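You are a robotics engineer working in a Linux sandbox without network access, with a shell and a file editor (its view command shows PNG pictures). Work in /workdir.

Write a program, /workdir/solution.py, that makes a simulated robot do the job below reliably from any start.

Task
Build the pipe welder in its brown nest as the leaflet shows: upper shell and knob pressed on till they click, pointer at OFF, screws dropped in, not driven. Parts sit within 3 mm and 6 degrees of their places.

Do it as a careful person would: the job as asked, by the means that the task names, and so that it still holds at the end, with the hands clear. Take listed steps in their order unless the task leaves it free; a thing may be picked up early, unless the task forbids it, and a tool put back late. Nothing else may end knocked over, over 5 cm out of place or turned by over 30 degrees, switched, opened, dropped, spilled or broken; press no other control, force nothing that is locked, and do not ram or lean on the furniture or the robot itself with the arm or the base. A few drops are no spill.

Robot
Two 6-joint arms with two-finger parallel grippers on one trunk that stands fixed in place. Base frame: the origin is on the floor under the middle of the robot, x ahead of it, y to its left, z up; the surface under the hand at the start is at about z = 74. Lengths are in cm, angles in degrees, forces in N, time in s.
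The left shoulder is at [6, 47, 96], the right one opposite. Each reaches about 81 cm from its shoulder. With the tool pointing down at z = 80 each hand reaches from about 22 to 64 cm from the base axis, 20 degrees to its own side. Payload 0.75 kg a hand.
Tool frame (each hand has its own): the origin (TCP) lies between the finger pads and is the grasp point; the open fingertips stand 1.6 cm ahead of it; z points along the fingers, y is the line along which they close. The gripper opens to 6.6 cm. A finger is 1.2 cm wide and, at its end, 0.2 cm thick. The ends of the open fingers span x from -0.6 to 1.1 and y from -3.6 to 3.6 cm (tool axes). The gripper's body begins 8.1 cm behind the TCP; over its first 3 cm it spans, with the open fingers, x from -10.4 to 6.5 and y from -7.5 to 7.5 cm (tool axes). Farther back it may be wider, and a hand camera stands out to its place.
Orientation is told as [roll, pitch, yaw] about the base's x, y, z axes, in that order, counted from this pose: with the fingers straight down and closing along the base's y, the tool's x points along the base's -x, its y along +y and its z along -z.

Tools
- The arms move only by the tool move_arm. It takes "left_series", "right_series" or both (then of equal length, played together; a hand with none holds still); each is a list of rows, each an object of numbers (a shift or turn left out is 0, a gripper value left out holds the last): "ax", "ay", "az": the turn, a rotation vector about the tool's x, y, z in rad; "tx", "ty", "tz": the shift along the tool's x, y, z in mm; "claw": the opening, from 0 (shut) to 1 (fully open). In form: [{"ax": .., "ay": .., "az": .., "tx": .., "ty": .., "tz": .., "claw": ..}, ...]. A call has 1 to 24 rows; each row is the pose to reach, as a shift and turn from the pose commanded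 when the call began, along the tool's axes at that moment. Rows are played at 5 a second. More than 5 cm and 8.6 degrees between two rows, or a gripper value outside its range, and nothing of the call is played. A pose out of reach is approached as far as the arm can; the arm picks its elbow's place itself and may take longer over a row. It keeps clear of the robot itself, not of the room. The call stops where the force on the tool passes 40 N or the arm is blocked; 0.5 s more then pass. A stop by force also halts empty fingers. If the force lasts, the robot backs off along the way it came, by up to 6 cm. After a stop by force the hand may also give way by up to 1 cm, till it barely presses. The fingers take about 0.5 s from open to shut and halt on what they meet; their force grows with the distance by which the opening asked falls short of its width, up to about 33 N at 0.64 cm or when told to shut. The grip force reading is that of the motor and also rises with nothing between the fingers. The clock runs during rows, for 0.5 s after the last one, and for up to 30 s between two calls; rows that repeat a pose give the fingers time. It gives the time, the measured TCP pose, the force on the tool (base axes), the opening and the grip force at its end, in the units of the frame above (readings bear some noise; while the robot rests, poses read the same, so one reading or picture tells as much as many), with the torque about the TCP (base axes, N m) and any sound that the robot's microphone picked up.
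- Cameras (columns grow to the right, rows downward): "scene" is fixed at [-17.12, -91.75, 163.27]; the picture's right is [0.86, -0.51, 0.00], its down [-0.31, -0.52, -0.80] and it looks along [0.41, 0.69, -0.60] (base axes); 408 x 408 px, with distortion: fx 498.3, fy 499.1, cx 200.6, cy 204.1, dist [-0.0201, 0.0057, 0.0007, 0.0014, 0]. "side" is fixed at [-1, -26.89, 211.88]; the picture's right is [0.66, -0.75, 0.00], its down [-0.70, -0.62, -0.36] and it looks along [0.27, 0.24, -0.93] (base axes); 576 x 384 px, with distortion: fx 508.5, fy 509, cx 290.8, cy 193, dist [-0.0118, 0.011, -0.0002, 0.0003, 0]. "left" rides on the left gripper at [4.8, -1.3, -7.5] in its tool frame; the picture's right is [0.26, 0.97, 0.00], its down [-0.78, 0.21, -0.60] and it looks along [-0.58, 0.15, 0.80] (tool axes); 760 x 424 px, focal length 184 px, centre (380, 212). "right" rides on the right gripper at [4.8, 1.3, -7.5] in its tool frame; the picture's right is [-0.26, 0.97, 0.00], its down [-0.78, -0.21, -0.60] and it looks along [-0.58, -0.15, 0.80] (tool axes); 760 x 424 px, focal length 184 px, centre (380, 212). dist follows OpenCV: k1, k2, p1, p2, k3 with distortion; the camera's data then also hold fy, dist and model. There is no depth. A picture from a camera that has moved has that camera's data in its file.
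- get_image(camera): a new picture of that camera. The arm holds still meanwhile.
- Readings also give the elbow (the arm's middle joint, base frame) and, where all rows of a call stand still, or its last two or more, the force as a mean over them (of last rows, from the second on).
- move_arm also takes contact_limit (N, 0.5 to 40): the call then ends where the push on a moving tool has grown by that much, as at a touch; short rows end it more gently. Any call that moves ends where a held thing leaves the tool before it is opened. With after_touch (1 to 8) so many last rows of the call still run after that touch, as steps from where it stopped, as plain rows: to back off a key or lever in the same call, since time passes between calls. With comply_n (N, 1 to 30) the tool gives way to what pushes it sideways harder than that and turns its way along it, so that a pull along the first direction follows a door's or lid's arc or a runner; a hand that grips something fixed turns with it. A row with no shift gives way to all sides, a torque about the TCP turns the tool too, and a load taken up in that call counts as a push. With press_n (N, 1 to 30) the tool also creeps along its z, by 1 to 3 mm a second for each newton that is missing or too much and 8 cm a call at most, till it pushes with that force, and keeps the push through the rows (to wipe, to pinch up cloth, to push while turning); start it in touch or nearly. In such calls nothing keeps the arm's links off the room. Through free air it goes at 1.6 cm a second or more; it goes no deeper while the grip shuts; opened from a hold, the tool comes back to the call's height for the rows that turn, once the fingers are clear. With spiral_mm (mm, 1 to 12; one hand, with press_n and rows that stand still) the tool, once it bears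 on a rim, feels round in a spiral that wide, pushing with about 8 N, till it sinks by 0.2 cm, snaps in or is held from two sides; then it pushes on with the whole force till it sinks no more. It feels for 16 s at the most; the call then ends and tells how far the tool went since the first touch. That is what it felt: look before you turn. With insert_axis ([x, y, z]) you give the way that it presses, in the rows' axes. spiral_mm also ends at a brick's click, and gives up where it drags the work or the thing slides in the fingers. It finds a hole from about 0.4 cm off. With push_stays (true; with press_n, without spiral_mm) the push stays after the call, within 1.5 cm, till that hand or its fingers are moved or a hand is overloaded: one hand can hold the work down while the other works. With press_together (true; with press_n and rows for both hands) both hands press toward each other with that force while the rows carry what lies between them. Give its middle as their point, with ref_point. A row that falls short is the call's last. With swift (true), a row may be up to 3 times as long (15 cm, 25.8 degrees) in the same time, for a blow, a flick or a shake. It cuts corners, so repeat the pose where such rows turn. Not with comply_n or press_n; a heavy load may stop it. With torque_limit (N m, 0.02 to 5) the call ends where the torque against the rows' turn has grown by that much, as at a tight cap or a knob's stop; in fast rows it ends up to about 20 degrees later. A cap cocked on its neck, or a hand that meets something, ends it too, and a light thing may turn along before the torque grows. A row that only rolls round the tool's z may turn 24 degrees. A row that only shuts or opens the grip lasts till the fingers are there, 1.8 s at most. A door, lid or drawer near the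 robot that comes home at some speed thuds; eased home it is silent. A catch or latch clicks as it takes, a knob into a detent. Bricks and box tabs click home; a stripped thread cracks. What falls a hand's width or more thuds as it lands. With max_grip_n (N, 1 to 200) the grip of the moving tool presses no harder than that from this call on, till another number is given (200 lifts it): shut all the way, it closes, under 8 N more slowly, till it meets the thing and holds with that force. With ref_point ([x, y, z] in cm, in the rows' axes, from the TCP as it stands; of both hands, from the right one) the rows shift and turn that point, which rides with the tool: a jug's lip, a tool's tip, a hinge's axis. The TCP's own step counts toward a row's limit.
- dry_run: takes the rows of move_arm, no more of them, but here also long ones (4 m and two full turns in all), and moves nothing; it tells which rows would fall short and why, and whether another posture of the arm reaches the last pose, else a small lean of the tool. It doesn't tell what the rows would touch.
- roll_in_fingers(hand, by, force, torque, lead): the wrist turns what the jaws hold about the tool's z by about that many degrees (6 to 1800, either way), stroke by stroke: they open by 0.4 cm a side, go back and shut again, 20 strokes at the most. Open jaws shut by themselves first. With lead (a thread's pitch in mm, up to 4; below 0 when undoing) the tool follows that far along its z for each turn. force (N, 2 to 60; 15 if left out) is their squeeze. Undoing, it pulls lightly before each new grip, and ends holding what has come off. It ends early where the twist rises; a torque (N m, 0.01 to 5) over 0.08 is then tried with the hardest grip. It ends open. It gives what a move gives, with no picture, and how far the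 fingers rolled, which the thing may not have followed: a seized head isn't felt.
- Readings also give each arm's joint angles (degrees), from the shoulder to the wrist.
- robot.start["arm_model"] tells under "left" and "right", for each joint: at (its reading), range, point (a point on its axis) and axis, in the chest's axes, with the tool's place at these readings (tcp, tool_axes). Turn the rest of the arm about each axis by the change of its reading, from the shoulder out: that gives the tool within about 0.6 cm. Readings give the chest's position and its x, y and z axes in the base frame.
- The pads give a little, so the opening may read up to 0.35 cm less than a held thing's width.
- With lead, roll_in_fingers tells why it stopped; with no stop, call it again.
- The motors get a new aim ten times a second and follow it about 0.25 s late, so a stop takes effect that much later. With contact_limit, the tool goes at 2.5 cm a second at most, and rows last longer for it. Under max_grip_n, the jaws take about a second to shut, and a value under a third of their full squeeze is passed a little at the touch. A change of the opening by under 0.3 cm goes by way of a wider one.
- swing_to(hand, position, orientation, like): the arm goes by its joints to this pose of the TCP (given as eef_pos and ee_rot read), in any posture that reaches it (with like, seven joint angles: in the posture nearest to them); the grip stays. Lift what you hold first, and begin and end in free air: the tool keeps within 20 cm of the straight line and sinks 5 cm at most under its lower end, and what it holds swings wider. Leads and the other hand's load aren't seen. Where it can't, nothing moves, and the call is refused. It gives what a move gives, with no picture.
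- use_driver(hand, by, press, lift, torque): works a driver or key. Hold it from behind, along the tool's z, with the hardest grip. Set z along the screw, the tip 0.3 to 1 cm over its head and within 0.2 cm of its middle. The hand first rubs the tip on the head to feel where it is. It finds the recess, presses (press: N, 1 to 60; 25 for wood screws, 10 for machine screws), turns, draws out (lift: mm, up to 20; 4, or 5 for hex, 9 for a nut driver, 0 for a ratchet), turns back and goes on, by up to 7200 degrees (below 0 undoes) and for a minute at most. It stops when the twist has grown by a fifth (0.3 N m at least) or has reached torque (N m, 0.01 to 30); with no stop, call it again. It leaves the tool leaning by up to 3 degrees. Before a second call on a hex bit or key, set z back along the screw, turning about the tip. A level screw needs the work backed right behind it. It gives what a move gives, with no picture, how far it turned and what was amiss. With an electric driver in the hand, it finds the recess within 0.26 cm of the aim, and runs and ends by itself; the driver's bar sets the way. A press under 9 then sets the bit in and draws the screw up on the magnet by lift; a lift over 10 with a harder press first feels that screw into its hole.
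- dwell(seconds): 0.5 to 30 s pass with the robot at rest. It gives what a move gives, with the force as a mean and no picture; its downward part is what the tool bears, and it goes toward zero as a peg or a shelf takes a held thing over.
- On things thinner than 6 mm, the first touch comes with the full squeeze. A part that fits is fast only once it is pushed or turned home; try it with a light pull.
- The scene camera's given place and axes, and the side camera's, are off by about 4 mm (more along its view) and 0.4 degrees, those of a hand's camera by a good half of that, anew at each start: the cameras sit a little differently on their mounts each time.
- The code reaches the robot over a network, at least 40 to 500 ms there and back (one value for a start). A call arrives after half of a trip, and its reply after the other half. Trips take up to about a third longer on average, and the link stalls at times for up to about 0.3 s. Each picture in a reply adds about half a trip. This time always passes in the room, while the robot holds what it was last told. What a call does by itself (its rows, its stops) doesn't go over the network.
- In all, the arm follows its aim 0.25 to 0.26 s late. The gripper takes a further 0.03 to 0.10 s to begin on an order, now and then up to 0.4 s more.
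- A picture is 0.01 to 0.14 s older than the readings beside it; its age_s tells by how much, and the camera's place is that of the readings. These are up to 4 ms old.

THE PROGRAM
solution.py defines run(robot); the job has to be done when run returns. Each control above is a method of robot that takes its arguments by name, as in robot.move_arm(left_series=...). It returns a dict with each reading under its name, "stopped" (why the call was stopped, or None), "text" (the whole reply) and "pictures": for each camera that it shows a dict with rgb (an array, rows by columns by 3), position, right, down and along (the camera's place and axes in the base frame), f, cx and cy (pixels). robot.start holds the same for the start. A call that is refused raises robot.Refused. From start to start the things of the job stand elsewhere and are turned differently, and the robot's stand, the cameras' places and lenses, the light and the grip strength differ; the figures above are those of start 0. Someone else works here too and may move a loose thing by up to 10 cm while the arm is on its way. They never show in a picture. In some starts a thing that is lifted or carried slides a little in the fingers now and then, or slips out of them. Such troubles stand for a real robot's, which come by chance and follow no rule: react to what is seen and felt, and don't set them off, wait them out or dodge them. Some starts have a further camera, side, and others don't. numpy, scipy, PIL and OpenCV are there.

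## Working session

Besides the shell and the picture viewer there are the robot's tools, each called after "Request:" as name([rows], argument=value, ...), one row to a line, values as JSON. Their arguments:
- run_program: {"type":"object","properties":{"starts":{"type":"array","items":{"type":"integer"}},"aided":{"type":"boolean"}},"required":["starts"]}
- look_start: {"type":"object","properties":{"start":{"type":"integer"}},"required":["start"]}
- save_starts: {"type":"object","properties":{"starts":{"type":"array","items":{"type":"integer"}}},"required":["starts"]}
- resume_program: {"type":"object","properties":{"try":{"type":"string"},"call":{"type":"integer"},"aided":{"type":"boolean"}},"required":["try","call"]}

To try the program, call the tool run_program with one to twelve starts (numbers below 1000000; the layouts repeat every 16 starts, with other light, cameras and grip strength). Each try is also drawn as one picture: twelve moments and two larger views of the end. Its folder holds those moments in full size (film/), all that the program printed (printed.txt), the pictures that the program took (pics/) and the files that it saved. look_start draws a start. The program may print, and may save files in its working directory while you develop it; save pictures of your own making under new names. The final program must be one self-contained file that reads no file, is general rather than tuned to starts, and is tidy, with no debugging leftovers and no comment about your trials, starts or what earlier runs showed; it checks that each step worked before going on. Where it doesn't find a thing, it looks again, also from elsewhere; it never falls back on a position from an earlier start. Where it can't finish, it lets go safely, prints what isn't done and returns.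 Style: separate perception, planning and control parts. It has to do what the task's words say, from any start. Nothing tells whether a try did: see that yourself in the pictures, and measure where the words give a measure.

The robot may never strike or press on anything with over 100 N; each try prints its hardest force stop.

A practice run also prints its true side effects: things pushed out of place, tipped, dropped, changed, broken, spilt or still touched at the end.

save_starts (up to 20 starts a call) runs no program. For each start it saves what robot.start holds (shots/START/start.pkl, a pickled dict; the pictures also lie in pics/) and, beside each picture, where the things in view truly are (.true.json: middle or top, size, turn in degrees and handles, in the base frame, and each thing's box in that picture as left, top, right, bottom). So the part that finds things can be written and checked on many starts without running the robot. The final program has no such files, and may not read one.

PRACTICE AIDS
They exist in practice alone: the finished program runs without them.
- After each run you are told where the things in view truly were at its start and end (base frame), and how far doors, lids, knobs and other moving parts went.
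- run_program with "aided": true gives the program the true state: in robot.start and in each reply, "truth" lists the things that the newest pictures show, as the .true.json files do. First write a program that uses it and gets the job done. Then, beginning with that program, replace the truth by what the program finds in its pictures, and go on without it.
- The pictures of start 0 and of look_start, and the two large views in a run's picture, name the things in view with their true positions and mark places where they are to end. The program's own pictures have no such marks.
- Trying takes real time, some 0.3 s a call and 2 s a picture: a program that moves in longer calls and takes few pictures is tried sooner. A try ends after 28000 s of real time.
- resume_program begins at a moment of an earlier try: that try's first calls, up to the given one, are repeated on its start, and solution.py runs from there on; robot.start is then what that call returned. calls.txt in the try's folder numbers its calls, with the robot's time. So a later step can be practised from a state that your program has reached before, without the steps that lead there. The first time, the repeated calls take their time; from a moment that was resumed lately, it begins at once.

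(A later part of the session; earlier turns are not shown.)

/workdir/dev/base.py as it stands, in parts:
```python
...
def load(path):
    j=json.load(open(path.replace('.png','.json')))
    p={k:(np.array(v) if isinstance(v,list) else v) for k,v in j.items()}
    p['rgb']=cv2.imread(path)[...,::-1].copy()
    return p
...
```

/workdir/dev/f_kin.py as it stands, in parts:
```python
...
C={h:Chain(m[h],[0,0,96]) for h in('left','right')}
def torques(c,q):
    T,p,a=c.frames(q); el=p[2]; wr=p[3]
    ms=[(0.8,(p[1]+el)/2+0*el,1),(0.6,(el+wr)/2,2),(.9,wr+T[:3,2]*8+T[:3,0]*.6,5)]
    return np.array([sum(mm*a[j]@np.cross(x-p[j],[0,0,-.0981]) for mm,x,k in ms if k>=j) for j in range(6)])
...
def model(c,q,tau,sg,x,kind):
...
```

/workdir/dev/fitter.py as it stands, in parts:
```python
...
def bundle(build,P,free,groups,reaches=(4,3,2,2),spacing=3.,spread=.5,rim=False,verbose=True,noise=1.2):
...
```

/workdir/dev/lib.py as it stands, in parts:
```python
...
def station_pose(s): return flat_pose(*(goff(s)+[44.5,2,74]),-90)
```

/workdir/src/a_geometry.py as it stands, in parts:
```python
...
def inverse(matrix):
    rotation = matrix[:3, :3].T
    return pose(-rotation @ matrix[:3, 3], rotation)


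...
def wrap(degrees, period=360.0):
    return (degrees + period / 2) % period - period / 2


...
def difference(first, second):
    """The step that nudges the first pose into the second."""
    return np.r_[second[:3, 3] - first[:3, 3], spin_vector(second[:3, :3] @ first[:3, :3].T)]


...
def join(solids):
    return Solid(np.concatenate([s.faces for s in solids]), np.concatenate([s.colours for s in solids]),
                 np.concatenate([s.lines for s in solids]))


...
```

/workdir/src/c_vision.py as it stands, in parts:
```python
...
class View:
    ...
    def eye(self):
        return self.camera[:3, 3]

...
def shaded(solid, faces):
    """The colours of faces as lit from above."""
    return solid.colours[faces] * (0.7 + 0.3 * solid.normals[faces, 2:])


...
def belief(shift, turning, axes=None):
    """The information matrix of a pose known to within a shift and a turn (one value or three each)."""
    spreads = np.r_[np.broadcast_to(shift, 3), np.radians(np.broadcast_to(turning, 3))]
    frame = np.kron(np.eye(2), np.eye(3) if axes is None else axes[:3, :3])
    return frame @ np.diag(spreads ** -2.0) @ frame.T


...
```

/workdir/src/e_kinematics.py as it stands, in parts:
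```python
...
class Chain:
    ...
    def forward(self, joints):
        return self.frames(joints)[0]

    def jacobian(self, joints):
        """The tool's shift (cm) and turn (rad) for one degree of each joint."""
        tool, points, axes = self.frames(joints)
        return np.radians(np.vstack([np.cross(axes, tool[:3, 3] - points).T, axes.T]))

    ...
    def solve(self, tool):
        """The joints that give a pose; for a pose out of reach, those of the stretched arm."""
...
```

View /workdir/v/a.png

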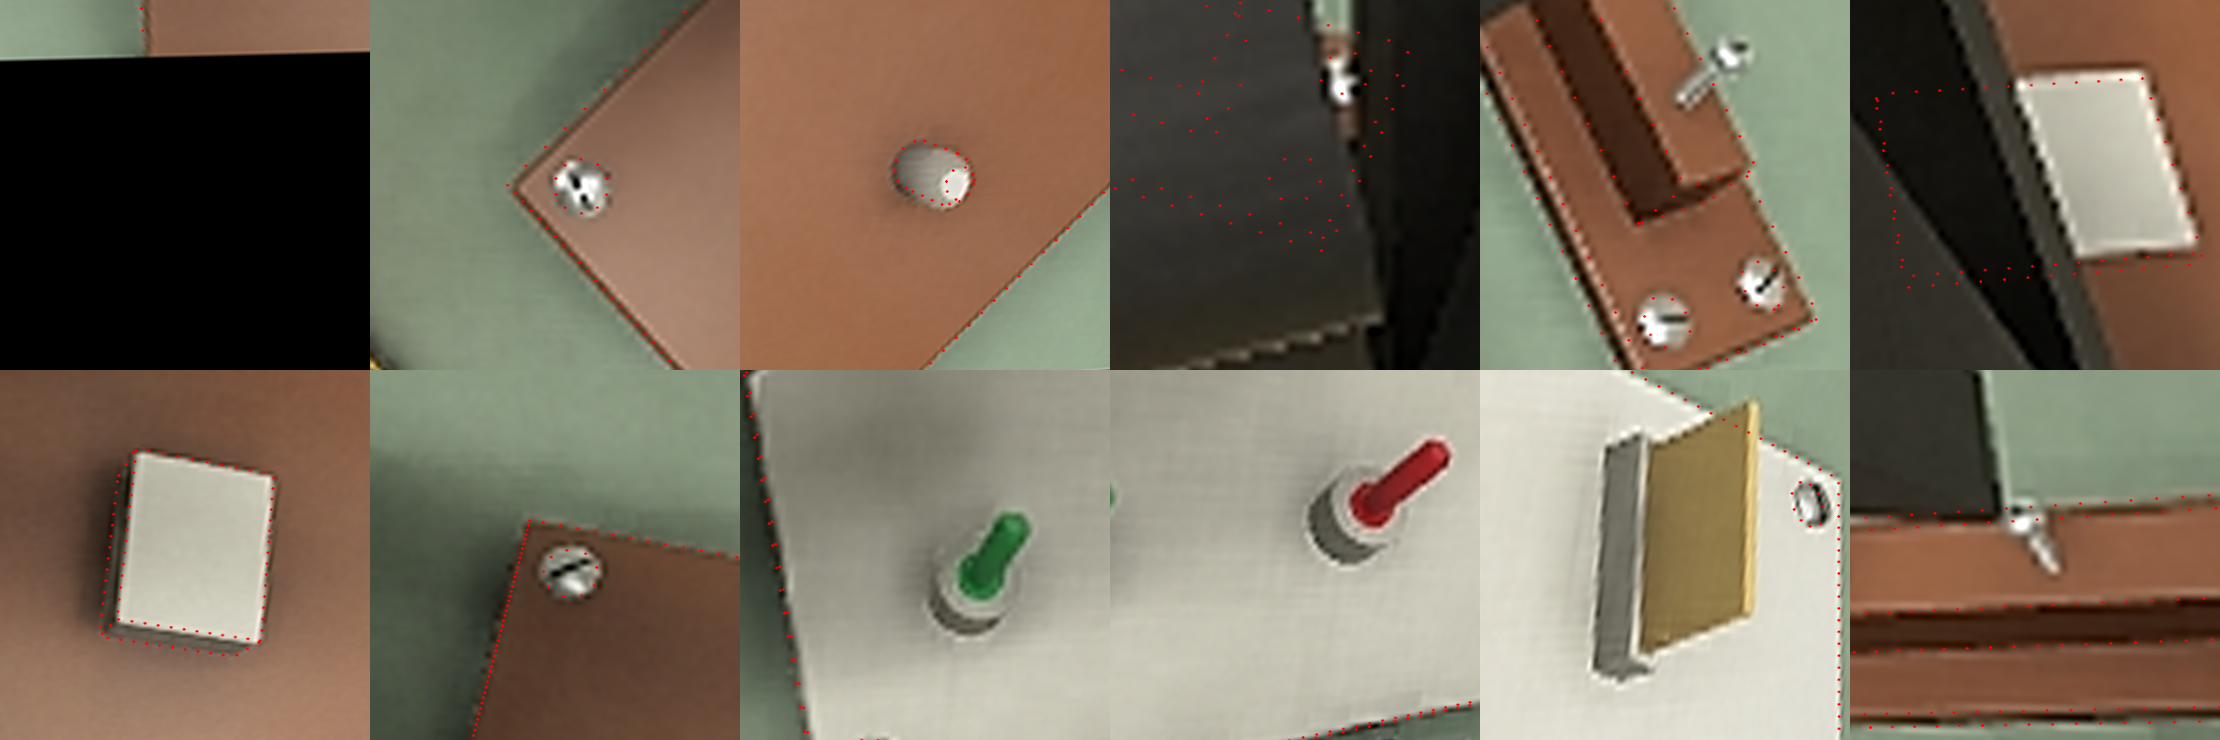

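```bash
cd /workdir/dev; sed -i 's/(0.7 + 0.3 \* solid.normals\[faces, 2:\])/(0.55 + 0.45 * solid.normals[faces, 2:])/' ../src/c_vision.py
cat > f_station3.py <<'E'
from f_station import *
from f_kin import model,C,torques,least_squares
P=pickle.load(open('station.pkl','rb')); d=.6-P['h']
for k in('h','wh','gh','bh'): P[k]+=d
G=pickle.load(open('/tmp/stationG.pkl','rb')); out=pickle.load(open('truepose.pkl','rb'))
def about(pr,t):
    K=np.eye(6); K[:3,3:]=np.array([[0,-t[2],t[1]],[t[2],0,-t[0]],[-t[1],t[0],0]]); return K.T@pr@K
for it in range(2):
  for key in sorted({o[:2] for o in out}):
    idx=[i for i,o in enumerate(out) if o[:2]==key]; c=C[key[1]]
    thr=np.percentile([out[i][4] for i in idx],35); good=[i for i in idx if out[i][4]>=thr and out[i][5]>200]
    W=np.r_[[1/.1]*3,[57.3/.4]*3]; z=np.zeros(6)
    f=lambda x:np.r_[np.concatenate([difference(model(c,c.solve(out[i][2]),z,z,x,'s'),out[i][3])*W for i in good]),x/5]
    x=least_squares(f,np.zeros(31),loss='cauchy').x
    for i in idx:
        g=G[i]; T=out[i][2]; Tt=model(c,c.solve(T),z,z,x,'s'); g.place=T@inverse(Tt)@station_pose(key[0]); g.expected=g.place.copy(); g.prior=about(belief(.4,1.2),g.place[:3,3]-T[:3,3])
  bundle(build,P,[],G,(6,4),5.)
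  good=[g for g in G if g.support>.55 and g.count>300][::2]
  P=bundle(build,P,[k for k in P if k not in('nx0','nx1','ny0','h')],good,(3,2),3.)
  bundle(build,P,[],G,(3,2),3.)
  out=[]
  for g in G:
    s,h,T,c,r,q0,q1=g.info
    Tt=station_pose(s)@inverse(g.place)@T; out.append((s,h,T,Tt,g.support,g.count,about(np.linalg.inv(g.cov)-g.prior,T[:3,3]-g.place[:3,3]),g.place,r,q0,q1,c))
pickle.dump(out,open('truepose.pkl','wb')); pickle.dump(P,open('station.pkl','wb'))
print(np.percentile([o[4] for o in out],[1,5,25,50,75]))
print('sd',np.median([np.sqrt(np.diag(np.linalg.inv(o[6]+1e-3*np.eye(6))))*[1,1,1,57,57,57] for o in out],0))
E
time python f_station3.py
cat > f_kin2.py <<'E'
from f_kin import *
D={}
for s,h,T,Tt,sup,cnt,info,pl,r,q0,q1,cam in out:
    if sup<.45 or cnt<250: continue
    q=C[h].solve(T); cov=np.linalg.inv(info+1e-2*np.eye(6))*9+np.diag(np.r_[[.03]*3,[.001]*3]**2)
    D.setdefault((s,h),[]).append((q,Tt,torques(C[h],q),np.sign(q1-q0),np.linalg.cholesky(np.linalg.inv(cov)).T))
def basis(c,q,tau,sg,kind,q0):
    J=c.jacobian(q0); T=c.forward(q0); B=[J]
    if 'f' in kind: B.append((J*tau)[:,1:5])
    if 'b' in kind: B.append(J*sg)
    if 'w' in kind: B.append((J*np.tanh(tau/.05))[:,3:5])
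    if 'g' in kind: B.append(J*(q-[0,20,80,0,80,0])/90)
    if 'p' in kind: B.append(np.vstack([T[:3,:3],np.zeros((3,3))]))
    if 't' in kind: B.append(np.vstack([np.zeros((3,3)),np.radians(T[:3,:3])]))
    if 's' in kind: B.append(np.eye(6)[:,:3])
    if 'r' in kind: B.append(np.radians(np.eye(6)[:,3:]))
    return np.hstack(B)
if __name__=='__main__':
 for kind in sys.argv[1:]:
  R=[];chi=[];X=[]
  for k,d in D.items():
    c=C[k[1]]; x=None
    for it in range(4):
        A=[];b=[];E=[]
        for q,Tt,tau,sg,L in d:
            q0=q if x is None else q+x[:6]; B=basis(c,q,tau,sg,kind,q0); e=difference(c.forward(q0),Tt)+(0 if x is None else B[:,:6]@x[:6])
            w=1 if x is None else 1/np.sqrt(1+np.sum((L@(e-B@x))**2)/25)
            A.append(w*L@B); b.append(w*L@e); E.append((B,e,L))
        A=np.vstack(A);b=np.concatenate(b); x=np.linalg.solve(A.T@A+np.eye(A.shape[1])/25,A.T@b)
    R+=[(e-B@x)*[1,1,1,57.3,57.3,57.3] for B,e,L in E]; chi+=[np.sum((L@(e-B@x))**2) for B,e,L in E]
    if kind==sys.argv[-1]: print(k,len(d),x.round(2))
  print(kind,len(x),'mad',1.48*np.median(np.abs(R),0),'chi %.1f'%np.median(chi))
E
python f_kin2.py o f s p r g b w fs sp sg sb sw sr st fsw fsg fsb fswg fswb fswgb fswgbpt fsw
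```

```text
reach 6 n 115923 support 0.693 rms 0.628
reach 4 n 116116 support 0.636 rms 0.493
reach 3 n 73090 support 0.600 rms 0.394
reach 2 n 72912 support 0.575 rms 0.320
ny1=7.526 sc=0.737 sr=0.387 pr=0.390 pt=0.227 ph1=0.864(0.02) ph2=1.160 wx0=-4.495 wx1=-0.978 wy0=0.764 wy1=4.806 wh=0.772 gx0=-12.517 gx1=-10.520 gy0=1.572 gy1=3.971 gh=1.742 rx0=-10.510 rx1=10.496 ry0=11.628 ry1=14.969 bx0=-8.325(0.01) bx1=8.313 by0=12.577 by1=14.001 bh=1.786 tx0=20.939 tx1=39.654(0.02) ty0=0.540 ty1=17.318(0.01) sx0=-39.524(0.02) sx1=-20.923 sy0=0.458 sy1=7.298 px0=3.445 py0=5.968 px1=9.816 py1=4.947 px2=11.015 py2=0.473 px3=5.996 py3=-3.235 px4=0.790 py4=-3.242 px5=3.523 py5=-5.954
reach 3 n 193241 support 0.591 rms 0.395
reach 2 n 193367 support 0.563 rms 0.324
reach 6 n 115421 support 0.710 rms 0.602
reach 4 n 115829 support 0.653 rms 0.469
reach 3 n 79169 support 0.612 rms 0.380
reach 2 n 79042 support 0.583 rms 0.312
ny1=7.512 sc=0.744 sr=0.385 pr=0.395 pt=0.231 ph1=0.836(0.02) ph2=1.143 wx0=-4.505 wx1=-0.988 wy0=0.765 wy1=4.815 wh=0.725 gx0=-12.523 gx1=-10.532 gy0=1.571 gy1=3.963 gh=1.727 rx0=-10.524 rx1=10.522 ry0=11.616 ry1=14.937 bx0=-8.356 bx1=8.352 by0=12.543 by1=13.966 bh=1.772 tx0=20.907 tx1=39.624(0.02) ty0=0.510 ty1=17.308(0.01) sx0=-39.493(0.02) sx1=-20.934 sy0=0.460 sy1=7.288 px0=3.426 py0=5.954 px1=9.830 py1=4.930 px2=11.033 py2=0.464 px3=5.992 py3=-3.246 px4=0.771 py4=-3.240 px5=3.512 py5=-5.963
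reach 3 n 193395 support 0.600 rms 0.387
reach 2 n 193397 support 0.568 rms 0.320
[0.364 0.429 0.521 0.582 0.643]
sd [0.038 0.031 0.037 0.082 0.161 0.049]
o 6 mad [0.192 0.154 0.213 0.289 1.027 0.17 ] chi 19.1
f 10 mad [0.182 0.137 0.19  0.292 1.064 0.17 ] chi 15.7
s 9 mad [0.159 0.097 0.159 0.195 0.88  0.141] chi 8.7
p 9 mad [0.182 0.147 0.2   0.259 0.998 0.159] chi 15.6
r 9 mad [0.143 0.13  0.164 0.232 0.607 0.152] chi 13.0
g 12 mad [0.175 0.114 0.159 0.276 0.896 0.225] chi 12.5
b 12 mad [0.185 0.141 0.207 0.27  1.074 0.17 ] chi 15.5
w 8 mad [0.189 0.144 0.209 0.298 1.073 0.157] chi 19.2
fs 13 mad [0.137 0.089 0.133 0.219 0.688 0.143] chi 7.1
sp 12 mad [0.15  0.088 0.154 0.188 0.866 0.139] chi 7.6
sg 15 mad [0.135 0.086 0.124 0.221 0.707 0.139] chi 6.7
sb 15 mad [0.148 0.086 0.147 0.188 0.842 0.154] chi 7.8
sw 11 mad [0.153 0.089 0.16  0.194 0.862 0.138] chi 8.1
sr 12 mad [0.102 0.091 0.099 0.181 0.482 0.129] chi 5.5
st 12 mad [0.141 0.094 0.154 0.178 0.765 0.139] chi 7.6
(0, 'right') 15 [-0.74 -3.44  1.49  2.58  0.28  1.37  0.15  0.07 -0.47 -0.79  0.02  0.09  0.78  0.02 -1.41]
(0, 'left') 13 [ 0.36 -1.98  0.18 -1.57  1.72  4.17  0.08  0.12  0.8   1.    0.02 -0.11  0.84  0.05 -1.16]
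(1, 'right') 16 [ 1.32 -0.95 -0.14 -4.08  0.21  2.75  0.06  0.15  0.45  0.29 -0.09  0.    0.38  0.35 -0.66]
(1, 'left') 11 [ 0.17 -0.53  0.66 -0.42 -2.81 -2.91  0.02  0.11  0.75  0.07  0.05  0.03 -0.34  0.04 -0.16]
(4, 'right') 16 [ 1.17 -0.99  0.18 -2.69 -3.02  6.41  0.05 -0.   -0.84 -0.54  0.11  0.04 -0.74 -0.03 -0.77]
(4, 'left') 15 [-0.12 -1.84 -0.11  0.38 -2.48 -0.18  0.09  0.19  0.88 -0.19 -0.12  0.04 -0.75 -0.04 -1.09]
(6, 'right') 16 [ 0.95 -2.04  1.45 -2.82 -0.15 -6.77  0.13 -0.15  3.76 -0.76 -0.31  0.14  0.48  0.36 -0.8 ]
(6, 'left') 14 [ 0.13 -1.89  1.13 -0.94  1.85 -2.16  0.08 -0.03 -0.11  0.18  0.02 -0.    1.17  0.05 -0.87]
(8, 'right') 15 [ 0.57 -2.76  1.72 -0.66  2.62  0.33  0.19 -0.12 -3.1   0.22  0.25  0.04  1.64 -0.15 -0.61]
(8, 'left') 11 [-1.04 -0.95 -0.41  3.66 -0.34  2.28  0.04  0.12  0.42  0.09 -0.02 -0.   -0.11 -0.28 -0.98]
(10, 'right') 16 [ 0.69 -1.29 -0.87 -1.99  0.04 -3.    0.04  0.34  1.05 -0.04 -0.12  0.02  0.18  0.2  -1.07]
(10, 'left') 14 [ 0.13 -1.94 -0.74 -1.39 -0.53 -2.74  0.07  0.31  5.93 -1.01 -0.38  0.17 -0.07  0.13 -1.28]
(12, 'right') 15 [ 0.37 -2.03  0.49 -0.97  2.31 -2.55  0.11  0.05 -1.11 -0.94  0.23  0.21  1.05  0.26 -1.07]
(12, 'left') 14 [-0.02 -0.76 -1.15  0.3  -0.81  0.03 -0.    0.29  1.27  0.27 -0.14 -0.02 -0.32 -0.03 -1.15]
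(13, 'right') 17 [-1.21 -2.89 -0.03  4.85 -1.28 -2.83  0.09  0.51 -1.09 -0.85  0.21  0.07  0.24 -0.28 -1.12]
(13, 'left') 15 [ 0.42 -2.76  2.06 -1.45 -1.44 -3.43  0.15 -0.14  3.58  0.79 -0.25 -0.06  0.3   0.01 -0.87]
fsw 15 mad [0.136 0.089 0.13  0.219 0.694 0.143] chi 7.2
fsg 19 mad [0.141 0.089 0.121 0.202 0.667 0.137] chi 5.8
fsb 19 mad [0.125 0.096 0.126 0.214 0.708 0.144] chi 6.3
fswg 21 mad [0.141 0.094 0.12  0.208 0.666 0.138] chi 5.9
fswb 21 mad [0.131 0.095 0.123 0.215 0.688 0.137] chi 6.2
fswgb 27 mad [0.134 0.093 0.114 0.202 0.644 0.118] chi 5.1
fswgbpt 33 mad [0.118 0.079 0.103 0.2   0.547 0.128] chi 3.9
(0, 'right') 15 [-0.74 -3.44  1.49  2.58  0.28  1.37  0.15  0.07 -0.47 -0.79  0.02  0.09  0.78  0.02 -1.41]
(0, 'left') 13 [ 0.36 -1.98  0.18 -1.57  1.72  4.17  0.08  0.12  0.8   1.    0.02 -0.11  0.84  0.05 -1.16]
(1, 'right') 16 [ 1.32 -0.95 -0.14 -4.08  0.21  2.75  0.06  0.15  0.45  0.29 -0.09  0.    0.38  0.35 -0.66]
(1, 'left') 11 [ 0.17 -0.53  0.66 -0.42 -2.81 -2.91  0.02  0.11  0.75  0.07  0.05  0.03 -0.34  0.04 -0.16]
(4, 'right') 16 [ 1.17 -0.99  0.18 -2.69 -3.02  6.41  0.05 -0.   -0.84 -0.54  0.11  0.04 -0.74 -0.03 -0.77]
(4, 'left') 15 [-0.12 -1.84 -0.11  0.38 -2.48 -0.18  0.09  0.19  0.88 -0.19 -0.12  0.04 -0.75 -0.04 -1.09]
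(6, 'right') 16 [ 0.95 -2.04  1.45 -2.82 -0.15 -6.77  0.13 -0.15  3.76 -0.76 -0.31  0.14  0.48  0.36 -0.8 ]
(6, 'left') 14 [ 0.13 -1.89  1.13 -0.94  1.85 -2.16  0.08 -0.03 -0.11  0.18  0.02 -0.    1.17  0.05 -0.87]
(8, 'right') 15 [ 0.57 -2.76  1.72 -0.66  2.62  0.33  0.19 -0.12 -3.1   0.22  0.25  0.04  1.64 -0.15 -0.61]
(8, 'left') 11 [-1.04 -0.95 -0.41  3.66 -0.34  2.28  0.04  0.12  0.42  0.09 -0.02 -0.   -0.11 -0.28 -0.98]
(10, 'right') 16 [ 0.69 -1.29 -0.87 -1.99  0.04 -3.    0.04  0.34  1.05 -0.04 -0.12  0.02  0.18  0.2  -1.07]
(10, 'left') 14 [ 0.13 -1.94 -0.74 -1.39 -0.53 -2.74  0.07  0.31  5.93 -1.01 -0.38  0.17 -0.07  0.13 -1.28]
(12, 'right') 15 [ 0.37 -2.03  0.49 -0.97  2.31 -2.55  0.11  0.05 -1.11 -0.94  0.23  0.21  1.05  0.26 -1.07]
(12, 'left') 14 [-0.02 -0.76 -1.15  0.3  -0.81  0.03 -0.    0.29  1.27  0.27 -0.14 -0.02 -0.32 -0.03 -1.15]
(13, 'right') 17 [-1.21 -2.89 -0.03  4.85 -1.28 -2.83  0.09  0.51 -1.09 -0.85  0.21  0.07  0.24 -0.28 -1.12]
(13, 'left') 15 [ 0.42 -2.76  2.06 -1.45 -1.44 -3.43  0.15 -0.14  3.58  0.79 -0.25 -0.06  0.3   0.01 -0.87]
fsw 15 mad [0.136 0.089 0.13  0.219 0.694 0.143] chi 7.2
real	0m44.639s
user	0m40.611s
sys	0m1.674s
```

```bash
cd /workdir/dev; cat > t1.py <<'E'
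from f_kin import *
for s,h,T,Tt,sup,cnt,info,pl,r,q0,q1,cam in out:
    if (s,h) not in((4,'left'),(0,'right'),(10,'right')): continue
    c=C[h]; q=c.solve(T); d=difference(T,Tt); sd=np.sqrt(np.diag(np.linalg.inv(info+1e-3*np.eye(6))))
    print(s,h[0],'%.2f %4d'%(sup,cnt),q.round(0),d[:3].round(2),np.degrees(d[3:]).round(1),'sd %.2f'%np.degrees(sd[4]),(wrap(c.solve(Tt)-q)).round(1),np.sign(q1-q0)[[1,2,4]])
E
python t1.py
```

```text
0 r 0.59  216 [ 35.  -0. 120.   0.  62.  17.] [ 0.39  0.12 -0.57] [ 2.2  1.  -3.4] sd 0.28 [-1.7  1.   0.1  2.8 -1.4  0.2] [ 1. -1. -1.]
0 r 0.60  605 [26. 18. 95. -0. 68. 13.] [ 0.06  0.1  -0.4 ] [ 2.4  0.6 -3.1] sd 0.16 [-1.1  0.1  0.7  2.6 -1.3  1. ] [ 1. -1.  1.]
0 r 0.55  863 [20. 40. 58. -0. 83. 10.] [-0.02  0.36 -0.13] [ 2.   0.2 -2.6] sd 0.24 [-0.4 -0.2  0.6  2.  -0.9  1.9] [ 1. -1.  1.]
0 r 0.93  205 [16. 48. 45.  0. 73.  8.] [ 0.19 -0.05 -0.08] [ 3.3  0.5 -2.1] sd 1.67 [-1.1  0.1  0.2  3.1 -0.7  0.9] [ 1. -1. -1.]
0 r 0.69  200 [33. 49. 49.  0. 53. 16.] [ 0.24 -0.71 -0.1 ] [ 4.   1.  -1.7] sd 1.11 [-1.7 -1.4  3.4  4.5 -3.2 -1. ] [ 1.  1. -1.]
0 r 0.63 1200 [40. 49. 45.  0. 73. 20.] [ 0.36 -0.3  -0.12] [ 2.4  1.7 -2.2] sd 0.13 [-1.3  0.   0.3  2.8 -0.5  0.7] [-1. -1.  1.]
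0 r 0.63  894 [49. 49. 45. -0. 86. 24.] [ 0.32 -0.21 -0.13] [ 1.8  1.8 -2.3] sd 0.10 [-1.3  0.   0.2  2.6 -0.4  0.8] [-1. -1.  1.]
0 r 0.61  655 [59. 35. 69.  0. 78. 29.] [ 0.1  -0.34 -0.37] [ 1.3  1.4 -2.4] sd 0.17 [-1.1 -0.6  1.8  2.  -1.6  0.8] [-1.  1. -1.]
0 r 0.73  632 [ 46.  36.  80.  14.  39. 105.] [ 0.6  -0.41 -0.07] [ 2.   1.7 -3.2] sd 0.16 [-1.2  0.   0.5  2.8 -0.8  0.6] [ 1.  1. -1.]
0 r 0.57  847 [40. 33. 90.  1. 41. 45.] [ 0.24 -0.4  -0.23] [ 1.9  0.3 -3.7] sd 0.12 [-0.8 -0.3  1.4  1.3 -2.1  2.2] [-1.  1.  1.]
0 r 0.59  574 [ 43.  25. 102. -16.  30. -13.] [ 0.26 -0.62 -0.52] [ 2.5  0.2 -3.6] sd 0.09 [-1.1 -0.   1.6  0.4 -2.8  3.2] [-1.  1. -1.]
0 r 0.59  760 [ 41.  24. 105.  -8.  42. -33.] [ 0.17 -0.19 -0.7 ] [ 2.1 -0.2 -3.9] sd 0.10 [-0.7  0.3  1.3  0.8 -3.   3.1] [-1.  1.  1.]
0 r 0.50  743 [ 38.  44.  60.   1.  68. -69.] [ 0.51 -0.21 -0.21] [ 2.3  2.1 -2.5] sd 0.18 [-1.5  0.9 -1.3  3.2  0.6  0.2] [ 1. -1.  1.]
0 r 0.64  590 [ 55.  34.  85. -18.  38. -37.] [ 0.41 -0.64 -0.51] [ 2.   1.  -3.5] sd 0.14 [-1.  -0.1  1.4  0.5 -1.9  3. ] [-1.  1. -1.]
0 r 0.59  760 [59. 40. 70. -1. 49. 65.] [ 0.47 -0.44 -0.27] [ 1.6  1.9 -3.1] sd 0.13 [-1.1 -0.3  1.2  2.1 -1.3  1.3] [ 1. -1.  1.]
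0 r 0.54 1131 [ 55.  50.  51.   4.  91. 114.] [ 0.02 -0.12 -0.26] [ 1.1  1.  -2.5] sd 0.09 [-0.8 -0.6  1.6  1.8 -1.5  1.3] [ 1. -1.  1.]
0 r 0.55  896 [48. 27. 92. -8. 53. 70.] [ 0.05 -0.38 -0.43] [ 1.8  0.9 -3.6] sd 0.11 [-0.9 -0.2  1.3  1.6 -1.6  2.1] [-1.  1. -1.]
0 r 0.56  642 [ 33.  42.  69.   2.  70. -14.] [ 0.21 -0.13 -0.12] [ 2.3  0.9 -3. ] sd 0.10 [-1.2 -0.1  0.5  2.6 -0.9  0.8] [ 1. -1.  1.]
4 l 0.63  221 [-28.  -4. 124.   0.  61. -14.] [ 0.09 -0.61 -0.85] [-1.5 -3.8 -0.4] sd 0.89 [-1.3 -0.9  2.9  0.7 -6.1 -1.3] [ 1. -1. -1.]
4 l 0.64  580 [-20.  18.  95.   0.  68. -10.] [-0.26 -0.61 -0.66] [-0.9 -4.1  0. ] sd 0.26 [-1.2 -2.   4.6  0.7 -6.7 -1.6] [ 1. -1.  1.]
4 l 0.49  730 [-21.  45.  50.   0.  84. -10.] [-0.37 -0.98 -0.32] [ 0.5 -3.7  0.3] sd 0.47 [-1.8 -3.   6.3  1.9 -6.5 -2.4] [ 1. -1.  1.]
4 l 0.53 1022 [-37.  46.  49.  -0.  69. -18.] [-0.22 -0.34 -0.11] [-1.9 -2.5  0.1] sd 0.16 [-0.4 -2.7  5.9  0.2 -6.3 -0.6] [ 1.  1. -1.]
4 l 0.72  871 [-41.  40.  60.   0.  82. -20.] [-0.19 -0.5  -0.33] [-1.8 -2.7 -0. ] sd 0.15 [-0.7 -2.1  4.4  0.4 -5.5 -0.8] [-1.  1.  1.]
4 l 0.69  536 [-54.  24.  87.   0.  71. -27.] [-0.32 -0.63 -0.71] [-2.1 -2.9 -0.4] sd 0.25 [-1.3 -1.   3.1  1.2 -5.5 -1.4] [-1.  1. -1.]
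4 l 0.60  659 [-42.  27.  92. -15.  49.  81.] [-0.27 -0.45 -0.27] [-1.6 -3.4  0.4] sd 0.17 [-1.2 -1.3  3.3  0.6 -5.9 -0.7] [ 1.  1. -1.]
4 l 0.56  596 [-58.  48.  55.   4.  85.   1.] [-0.34 -0.76 -0.47] [-2.2 -2.1 -0.4] sd 0.18 [-1.  -1.2  3.   0.6 -4.7 -1. ] [ 1. -1.  1.]
4 l 0.60  764 [-41.  33.  82. -13.  56.  96.] [-0.15 -0.48 -0.17] [-1.7 -2.9  0.2] sd 0.14 [-0.8 -1.3  3.1  0.2 -5.2 -0.2] [-1.  1. -1.]
4 l 0.51  569 [-37.   9. 130. -32.  16.  26.] [ 0.27 -0.06 -0.25] [-0.8 -3.3  0.4] sd 0.15 [-0.7  0.2  1.8 -5.9 -5.2  6.1] [-1.  1. -1.]
4 l 0.67  643 [-28.  22. 103.  -5.  34. -54.] [-0.37 -0.45 -0.04] [-0.9 -4.2  0.1] sd 0.41 [-1.4 -1.5  3.9  2.6 -6.6 -2.9] [ 1. -1.  1.]
4 l 0.63 1458 [-40.  39.  74.   9.  54. -39.] [-0.36 -0.6  -0.05] [-1.7 -3.3 -0.4] sd 0.10 [-1.1 -1.7  4.1  2.1 -5.7 -2.5] [ 1. -1.  1.]
4 l 0.54 1233 [-39.  27.  97.  20.  40. -59.] [-0.48 -0.64 -0.1 ] [-2.1 -2.9 -1. ] sd 0.13 [-1.  -1.2  3.4  3.3 -5.3 -3.8] [-1.  1. -1.]
4 l 0.48  640 [-57.  26. 103.  21.  40. -20.] [-0.37 -0.85 -0.32] [-2.4 -2.  -1.1] sd 0.23 [-1.1 -0.1  1.7  2.9 -4.2 -3.4] [-1.  1. -1.]
4 l 0.63  883 [-58.  53.  52.   8.  58.  84.] [-0.55 -0.83 -0.07] [-2.4 -2.2 -0.4] sd 0.10 [-1.1 -1.3  3.5  1.6 -5.1 -2. ] [ 1. -1.  1.]
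4 l 0.56  675 [-46.  29.  91.  12.  46.  54.] [-0.43 -0.79 -0.14] [-2.2 -2.7 -0.6] sd 0.17 [-1.2 -1.   2.8  2.2 -5.  -2.9] [-1.  1. -1.]
10 r 0.65  234 [ 35.  -1. 120.  -0.  61.  17.] [ 0.73  0.11 -0.55] [-0.8 -1.5  4.9] sd 0.36 [ 0.4  1.2 -0.2 -1.8 -1.8 -3.5] [ 1. -1. -1.]
10 r 0.62  428 [26. 18. 96. -0. 68. 13.] [ 0.17  0.25 -0.48] [-1.2 -1.9  4.4] sd 0.21 [ 1.1  0.1  0.9 -2.2 -2.2 -2.4] [ 1. -1.  1.]
10 r 0.53  774 [20. 40. 58. -0. 83. 10.] [ 0.11  0.47 -0.36] [-2.  -1.5  3.9] sd 0.22 [ 1.3  0.1  0.5 -2.5 -1.4 -2.2] [ 1. -1.  1.]
10 r 0.93  194 [16. 48. 45. -0. 73.  8.] [ 0.1   0.31 -0.2 ] [-2.  -1.2  3.8] sd 1.77 [ 0.7 -0.1  0.7 -1.5 -1.3 -3. ] [ 1. -1. -1.]
10 r 0.58  369 [33. 49. 49.  0. 52. 16.] [ 0.07  0.14 -0.2 ] [-1.5 -2.1  4.1] sd 0.52 [ 0.1 -0.3  1.3 -0.1 -2.  -4.6] [ 1.  1. -1.]
10 r 0.65 1094 [40. 49. 46.  0. 72. 20.] [ 0.12  0.24 -0.26] [-1.6 -2.2  3.8] sd 0.14 [ 0.7  0.1  0.4 -2.  -1.2 -3. ] [-1. -1.  1.]
10 r 0.61  951 [49. 49. 45. -0. 86. 24.] [ 0.17  0.26 -0.32] [-1.  -1.8  3.8] sd 0.10 [ 0.7  0.5 -0.4 -2.  -0.6 -2.9] [-1. -1.  1.]
10 r 0.61  705 [59. 36. 68.  0. 79. 29.] [ 0.09  0.15 -0.46] [-0.5 -2.2  4.5] sd 0.15 [ 0.9  0.   0.8 -2.3 -1.6 -3. ] [-1.  1. -1.]
10 r 0.58  299 [32. 46. 56.  0. 85. 87.] [ 0.26  0.01 -0.42] [-0.2 -0.7  4. ] sd 0.60 [ 0.2  0.4  0.1 -1.  -1.  -3.6] [ 1. -1.  1.]
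10 r 0.53 1027 [46. 45. 68. 14. 42. 26.] [-0.15  0.36 -0.39] [-1.3 -3.8  4. ] sd 0.07 [ 1.   0.1  0.7 -2.6 -2.1 -2.7] [-1.  1. -1.]
10 r 0.66  720 [ 53.  38.  78. -15.  41. -44.] [-0.12  0.43 -0.25] [-1.8 -3.1  4. ] sd 0.13 [ 1.   0.3  0.7 -3.7 -1.7 -1.1] [-1.  1. -1.]
10 r 0.64  668 [  60.   38.   79.   -8.   41. -105.] [-0.    0.38 -0.34] [-1.1 -2.7  4.2] sd 0.14 [ 0.6  0.5  0.1 -2.2 -1.3 -2.6] [ 1.  1. -1.]
10 r 0.57  841 [ 42.  28.  95.  -6.  45. -37.] [ 0.24  0.39 -0.58] [-1.2 -2.8  4.8] sd 0.12 [ 0.9  0.6  0.6 -3.1 -2.6 -1.9] [-1.  1.  1.]
10 r 0.51  497 [ 40.  17. 113.  15.  38. -82.] [-0.14  0.71 -1.15] [-1.4 -4.4  4.1] sd 0.24 [ 2.5  1.1  1.1 -4.5 -4.8  0.6] [-1.  1. -1.]
10 r 0.73  614 [ 27.  22. 107.  24.  36. -99.] [ 0.07  0.51 -0.33] [-1.8 -2.4  4.6] sd 0.21 [ 1.2  0.6 -0.5 -2.2 -1.  -2.5] [ 1. -1. -1.]
10 r 0.61  963 [46. 51. 51.  3. 60. 10.] [ 0.02  0.24 -0.25] [-1.5 -2.7  4. ] sd 0.10 [ 0.7  0.1  0.4 -2.1 -1.2 -2.9] [ 1. -1.  1.]
10 r 0.49  981 [52. 41. 76. 15. 44.  4.] [-0.07  0.37 -0.67] [-1.  -3.8  4. ] sd 0.08 [ 1.1  0.6  0.3 -3.2 -2.1 -2. ] [-1.  1. -1.]
10 r 0.51  972 [40. 38. 77. -9. 57. 48.] [ 0.16  0.32 -0.28] [-1.7 -2.2  4.3] sd 0.13 [ 1.   0.2  0.6 -2.9 -1.8 -1.9] [-1.  1.  1.]
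```

```bash
cd /workdir/dev; cat > f_kin3.py <<'E'
from f_kin import *
from scipy.optimize import minimize
D={}
for s,h,T,Tt,sup,cnt,info,pl,r,q0,q1,cam in out:
    if sup<.47 or cnt<200: continue
    D.setdefault((s,h),[]).append((C[h].solve(T),Tt,np.linalg.inv(info+1e-2*np.eye(6)),np.sign(q1-q0)))
def blocks(c,q,q0,sg):
    J=c.jacobian(q0); T=c.forward(q0); tau=torques(c,q); u=(q-[0,35,75,0,60,0])/57.3; E=np.eye(6); r=np.radians(q)
    return dict(off03=J[:,:3],off36=J[:,3:],shift=E[:,:3],rot=np.radians(E[:,3:]),gain1=(J*u)[:,:3],gain2=(J*u)[:,3:5],sin=np.c_[J[:,5]*np.sin(r[5]),J[:,5]*np.cos(r[5])],
      flex=(J*(tau-[0,12,5,0,0,0]))[:,1:3],flexw=(J*tau)[:,3:5],back=J*sg,play=(J*np.tanh(tau/.05))[:,3:5],tp=np.vstack([T[:3,:3],np.zeros((3,3))]),tr=np.vstack([np.zeros((3,3)),np.radians(T[:3,:3])]))
S=[]
for k,d in D.items():
    c=C[k[1]]; off=np.median([wrap(c.solve(Tt)-q) for q,Tt,_,_ in d],0)
    B=[blocks(c,q,q+off,sg) for q,Tt,cov,sg in d]; e=np.concatenate([difference(c.forward(q+off),Tt)+c.jacobian(q+off)@off for q,Tt,_,_ in d])
    B={n:np.vstack([b[n] for b in B]) for n in B[0]}; from scipy.linalg import block_diag
    M=np.hstack([B['off03'][:,1:],B['off36'][:,1:2],B['shift'][:,[0,2]],B['rot'][:,1:2],B['gain1'][:,1:],B['gain2'][:,1:],B['flex'],B['flexw'],B['back'],B['play'],B['tp'][:,[0,2]],B['tr'][:,1:2]])
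    Ks={n:b@b.T for n,b in B.items()}; Ks['vis']=block_diag(*[x[2] for x in d]); Ks['wj']=block_diag(*[c.jacobian(x[0])@c.jacobian(x[0]).T for x in d]); Ks['wp']=np.kron(np.eye(len(d)),np.diag([1.,1,1,0,0,0])); Ks['wr']=np.kron(np.eye(len(d)),np.diag([0,0,0,1,1,1])/57.3**2)
    S.append((e,M,Ks))
names=list(S[0][2]); mn='o1 o2 o4 sx sz ry g1 g2 g4 f1 f2 f3 f4 b0 b1 b2 b3 b4 b5 p3 p4 tx tz try'.split()
def nll(l,show=False):
    A=np.eye(len(mn))/9;b=0;t=0
    for e,M,Ks in S:
        K=sum(np.exp(2*x)*Ks[n] for n,x in zip(names,l)); L=np.linalg.cholesky(K); Z=np.linalg.solve(L,np.c_[e,M]); A=A+Z[:,1:].T@Z[:,1:]; b=b+Z[:,1:].T@Z[:,0]; t+=Z[:,0]@Z[:,0]/2+np.log(np.diag(L)).sum()
    x=np.linalg.solve(A,b)
    if show: print(' '.join('%s=%.2f(%.2f)'%z for z in zip(mn,x,np.sqrt(np.diag(np.linalg.inv(A))))))
    return t-b@x/2+np.linalg.slogdet(A)[1]/2
l=minimize(nll,np.log([1,2,.5,1,.5,.5,.3,.05,.3,.1,.1,.1,.2,2,.05,.03,.1]),method='L-BFGS-B',options=dict(maxiter=40)).x
print(dict(zip(names,np.exp(l).round(3).tolist()))); nll(l,True)
E
time python f_kin3.py
```

```text
{'off03': 0.512, 'off36': 2.555, 'shift': 0.392, 'rot': 0.12, 'gain1': 0.061, 'gain2': 0.0, 'sin': 0.0, 'flex': 0.0, 'flexw': 0.001, 'back': 0.004, 'play': 0.0, 'tp': 0.026, 'tr': 0.0, 'vis': 3.445, 'wj': 0.0, 'wp': 0.035, 'wr': 0.042}
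o1=-0.97(0.23) o2=0.40(0.18) o4=-0.11(0.63) sx=0.29(0.10) sz=-1.08(0.13) ry=-0.64(0.05) g1=-0.45(0.18) g2=-0.55(0.06) g4=0.01(0.09) f1=0.02(0.04) f2=-0.23(0.05) f3=0.18(0.31) f4=-0.01(0.24) b0=0.00(0.00) b1=0.01(0.01) b2=-0.00(0.01) b3=-0.00(0.01) b4=-0.01(0.01) b5=0.00(0.01) p3=-0.04(0.03) p4=-0.01(0.02) tx=-0.03(0.01) tz=-0.26(0.04) try=-0.12(0.02)
real	0m4.388s
user	0m3.958s
sys	0m0.108s
```

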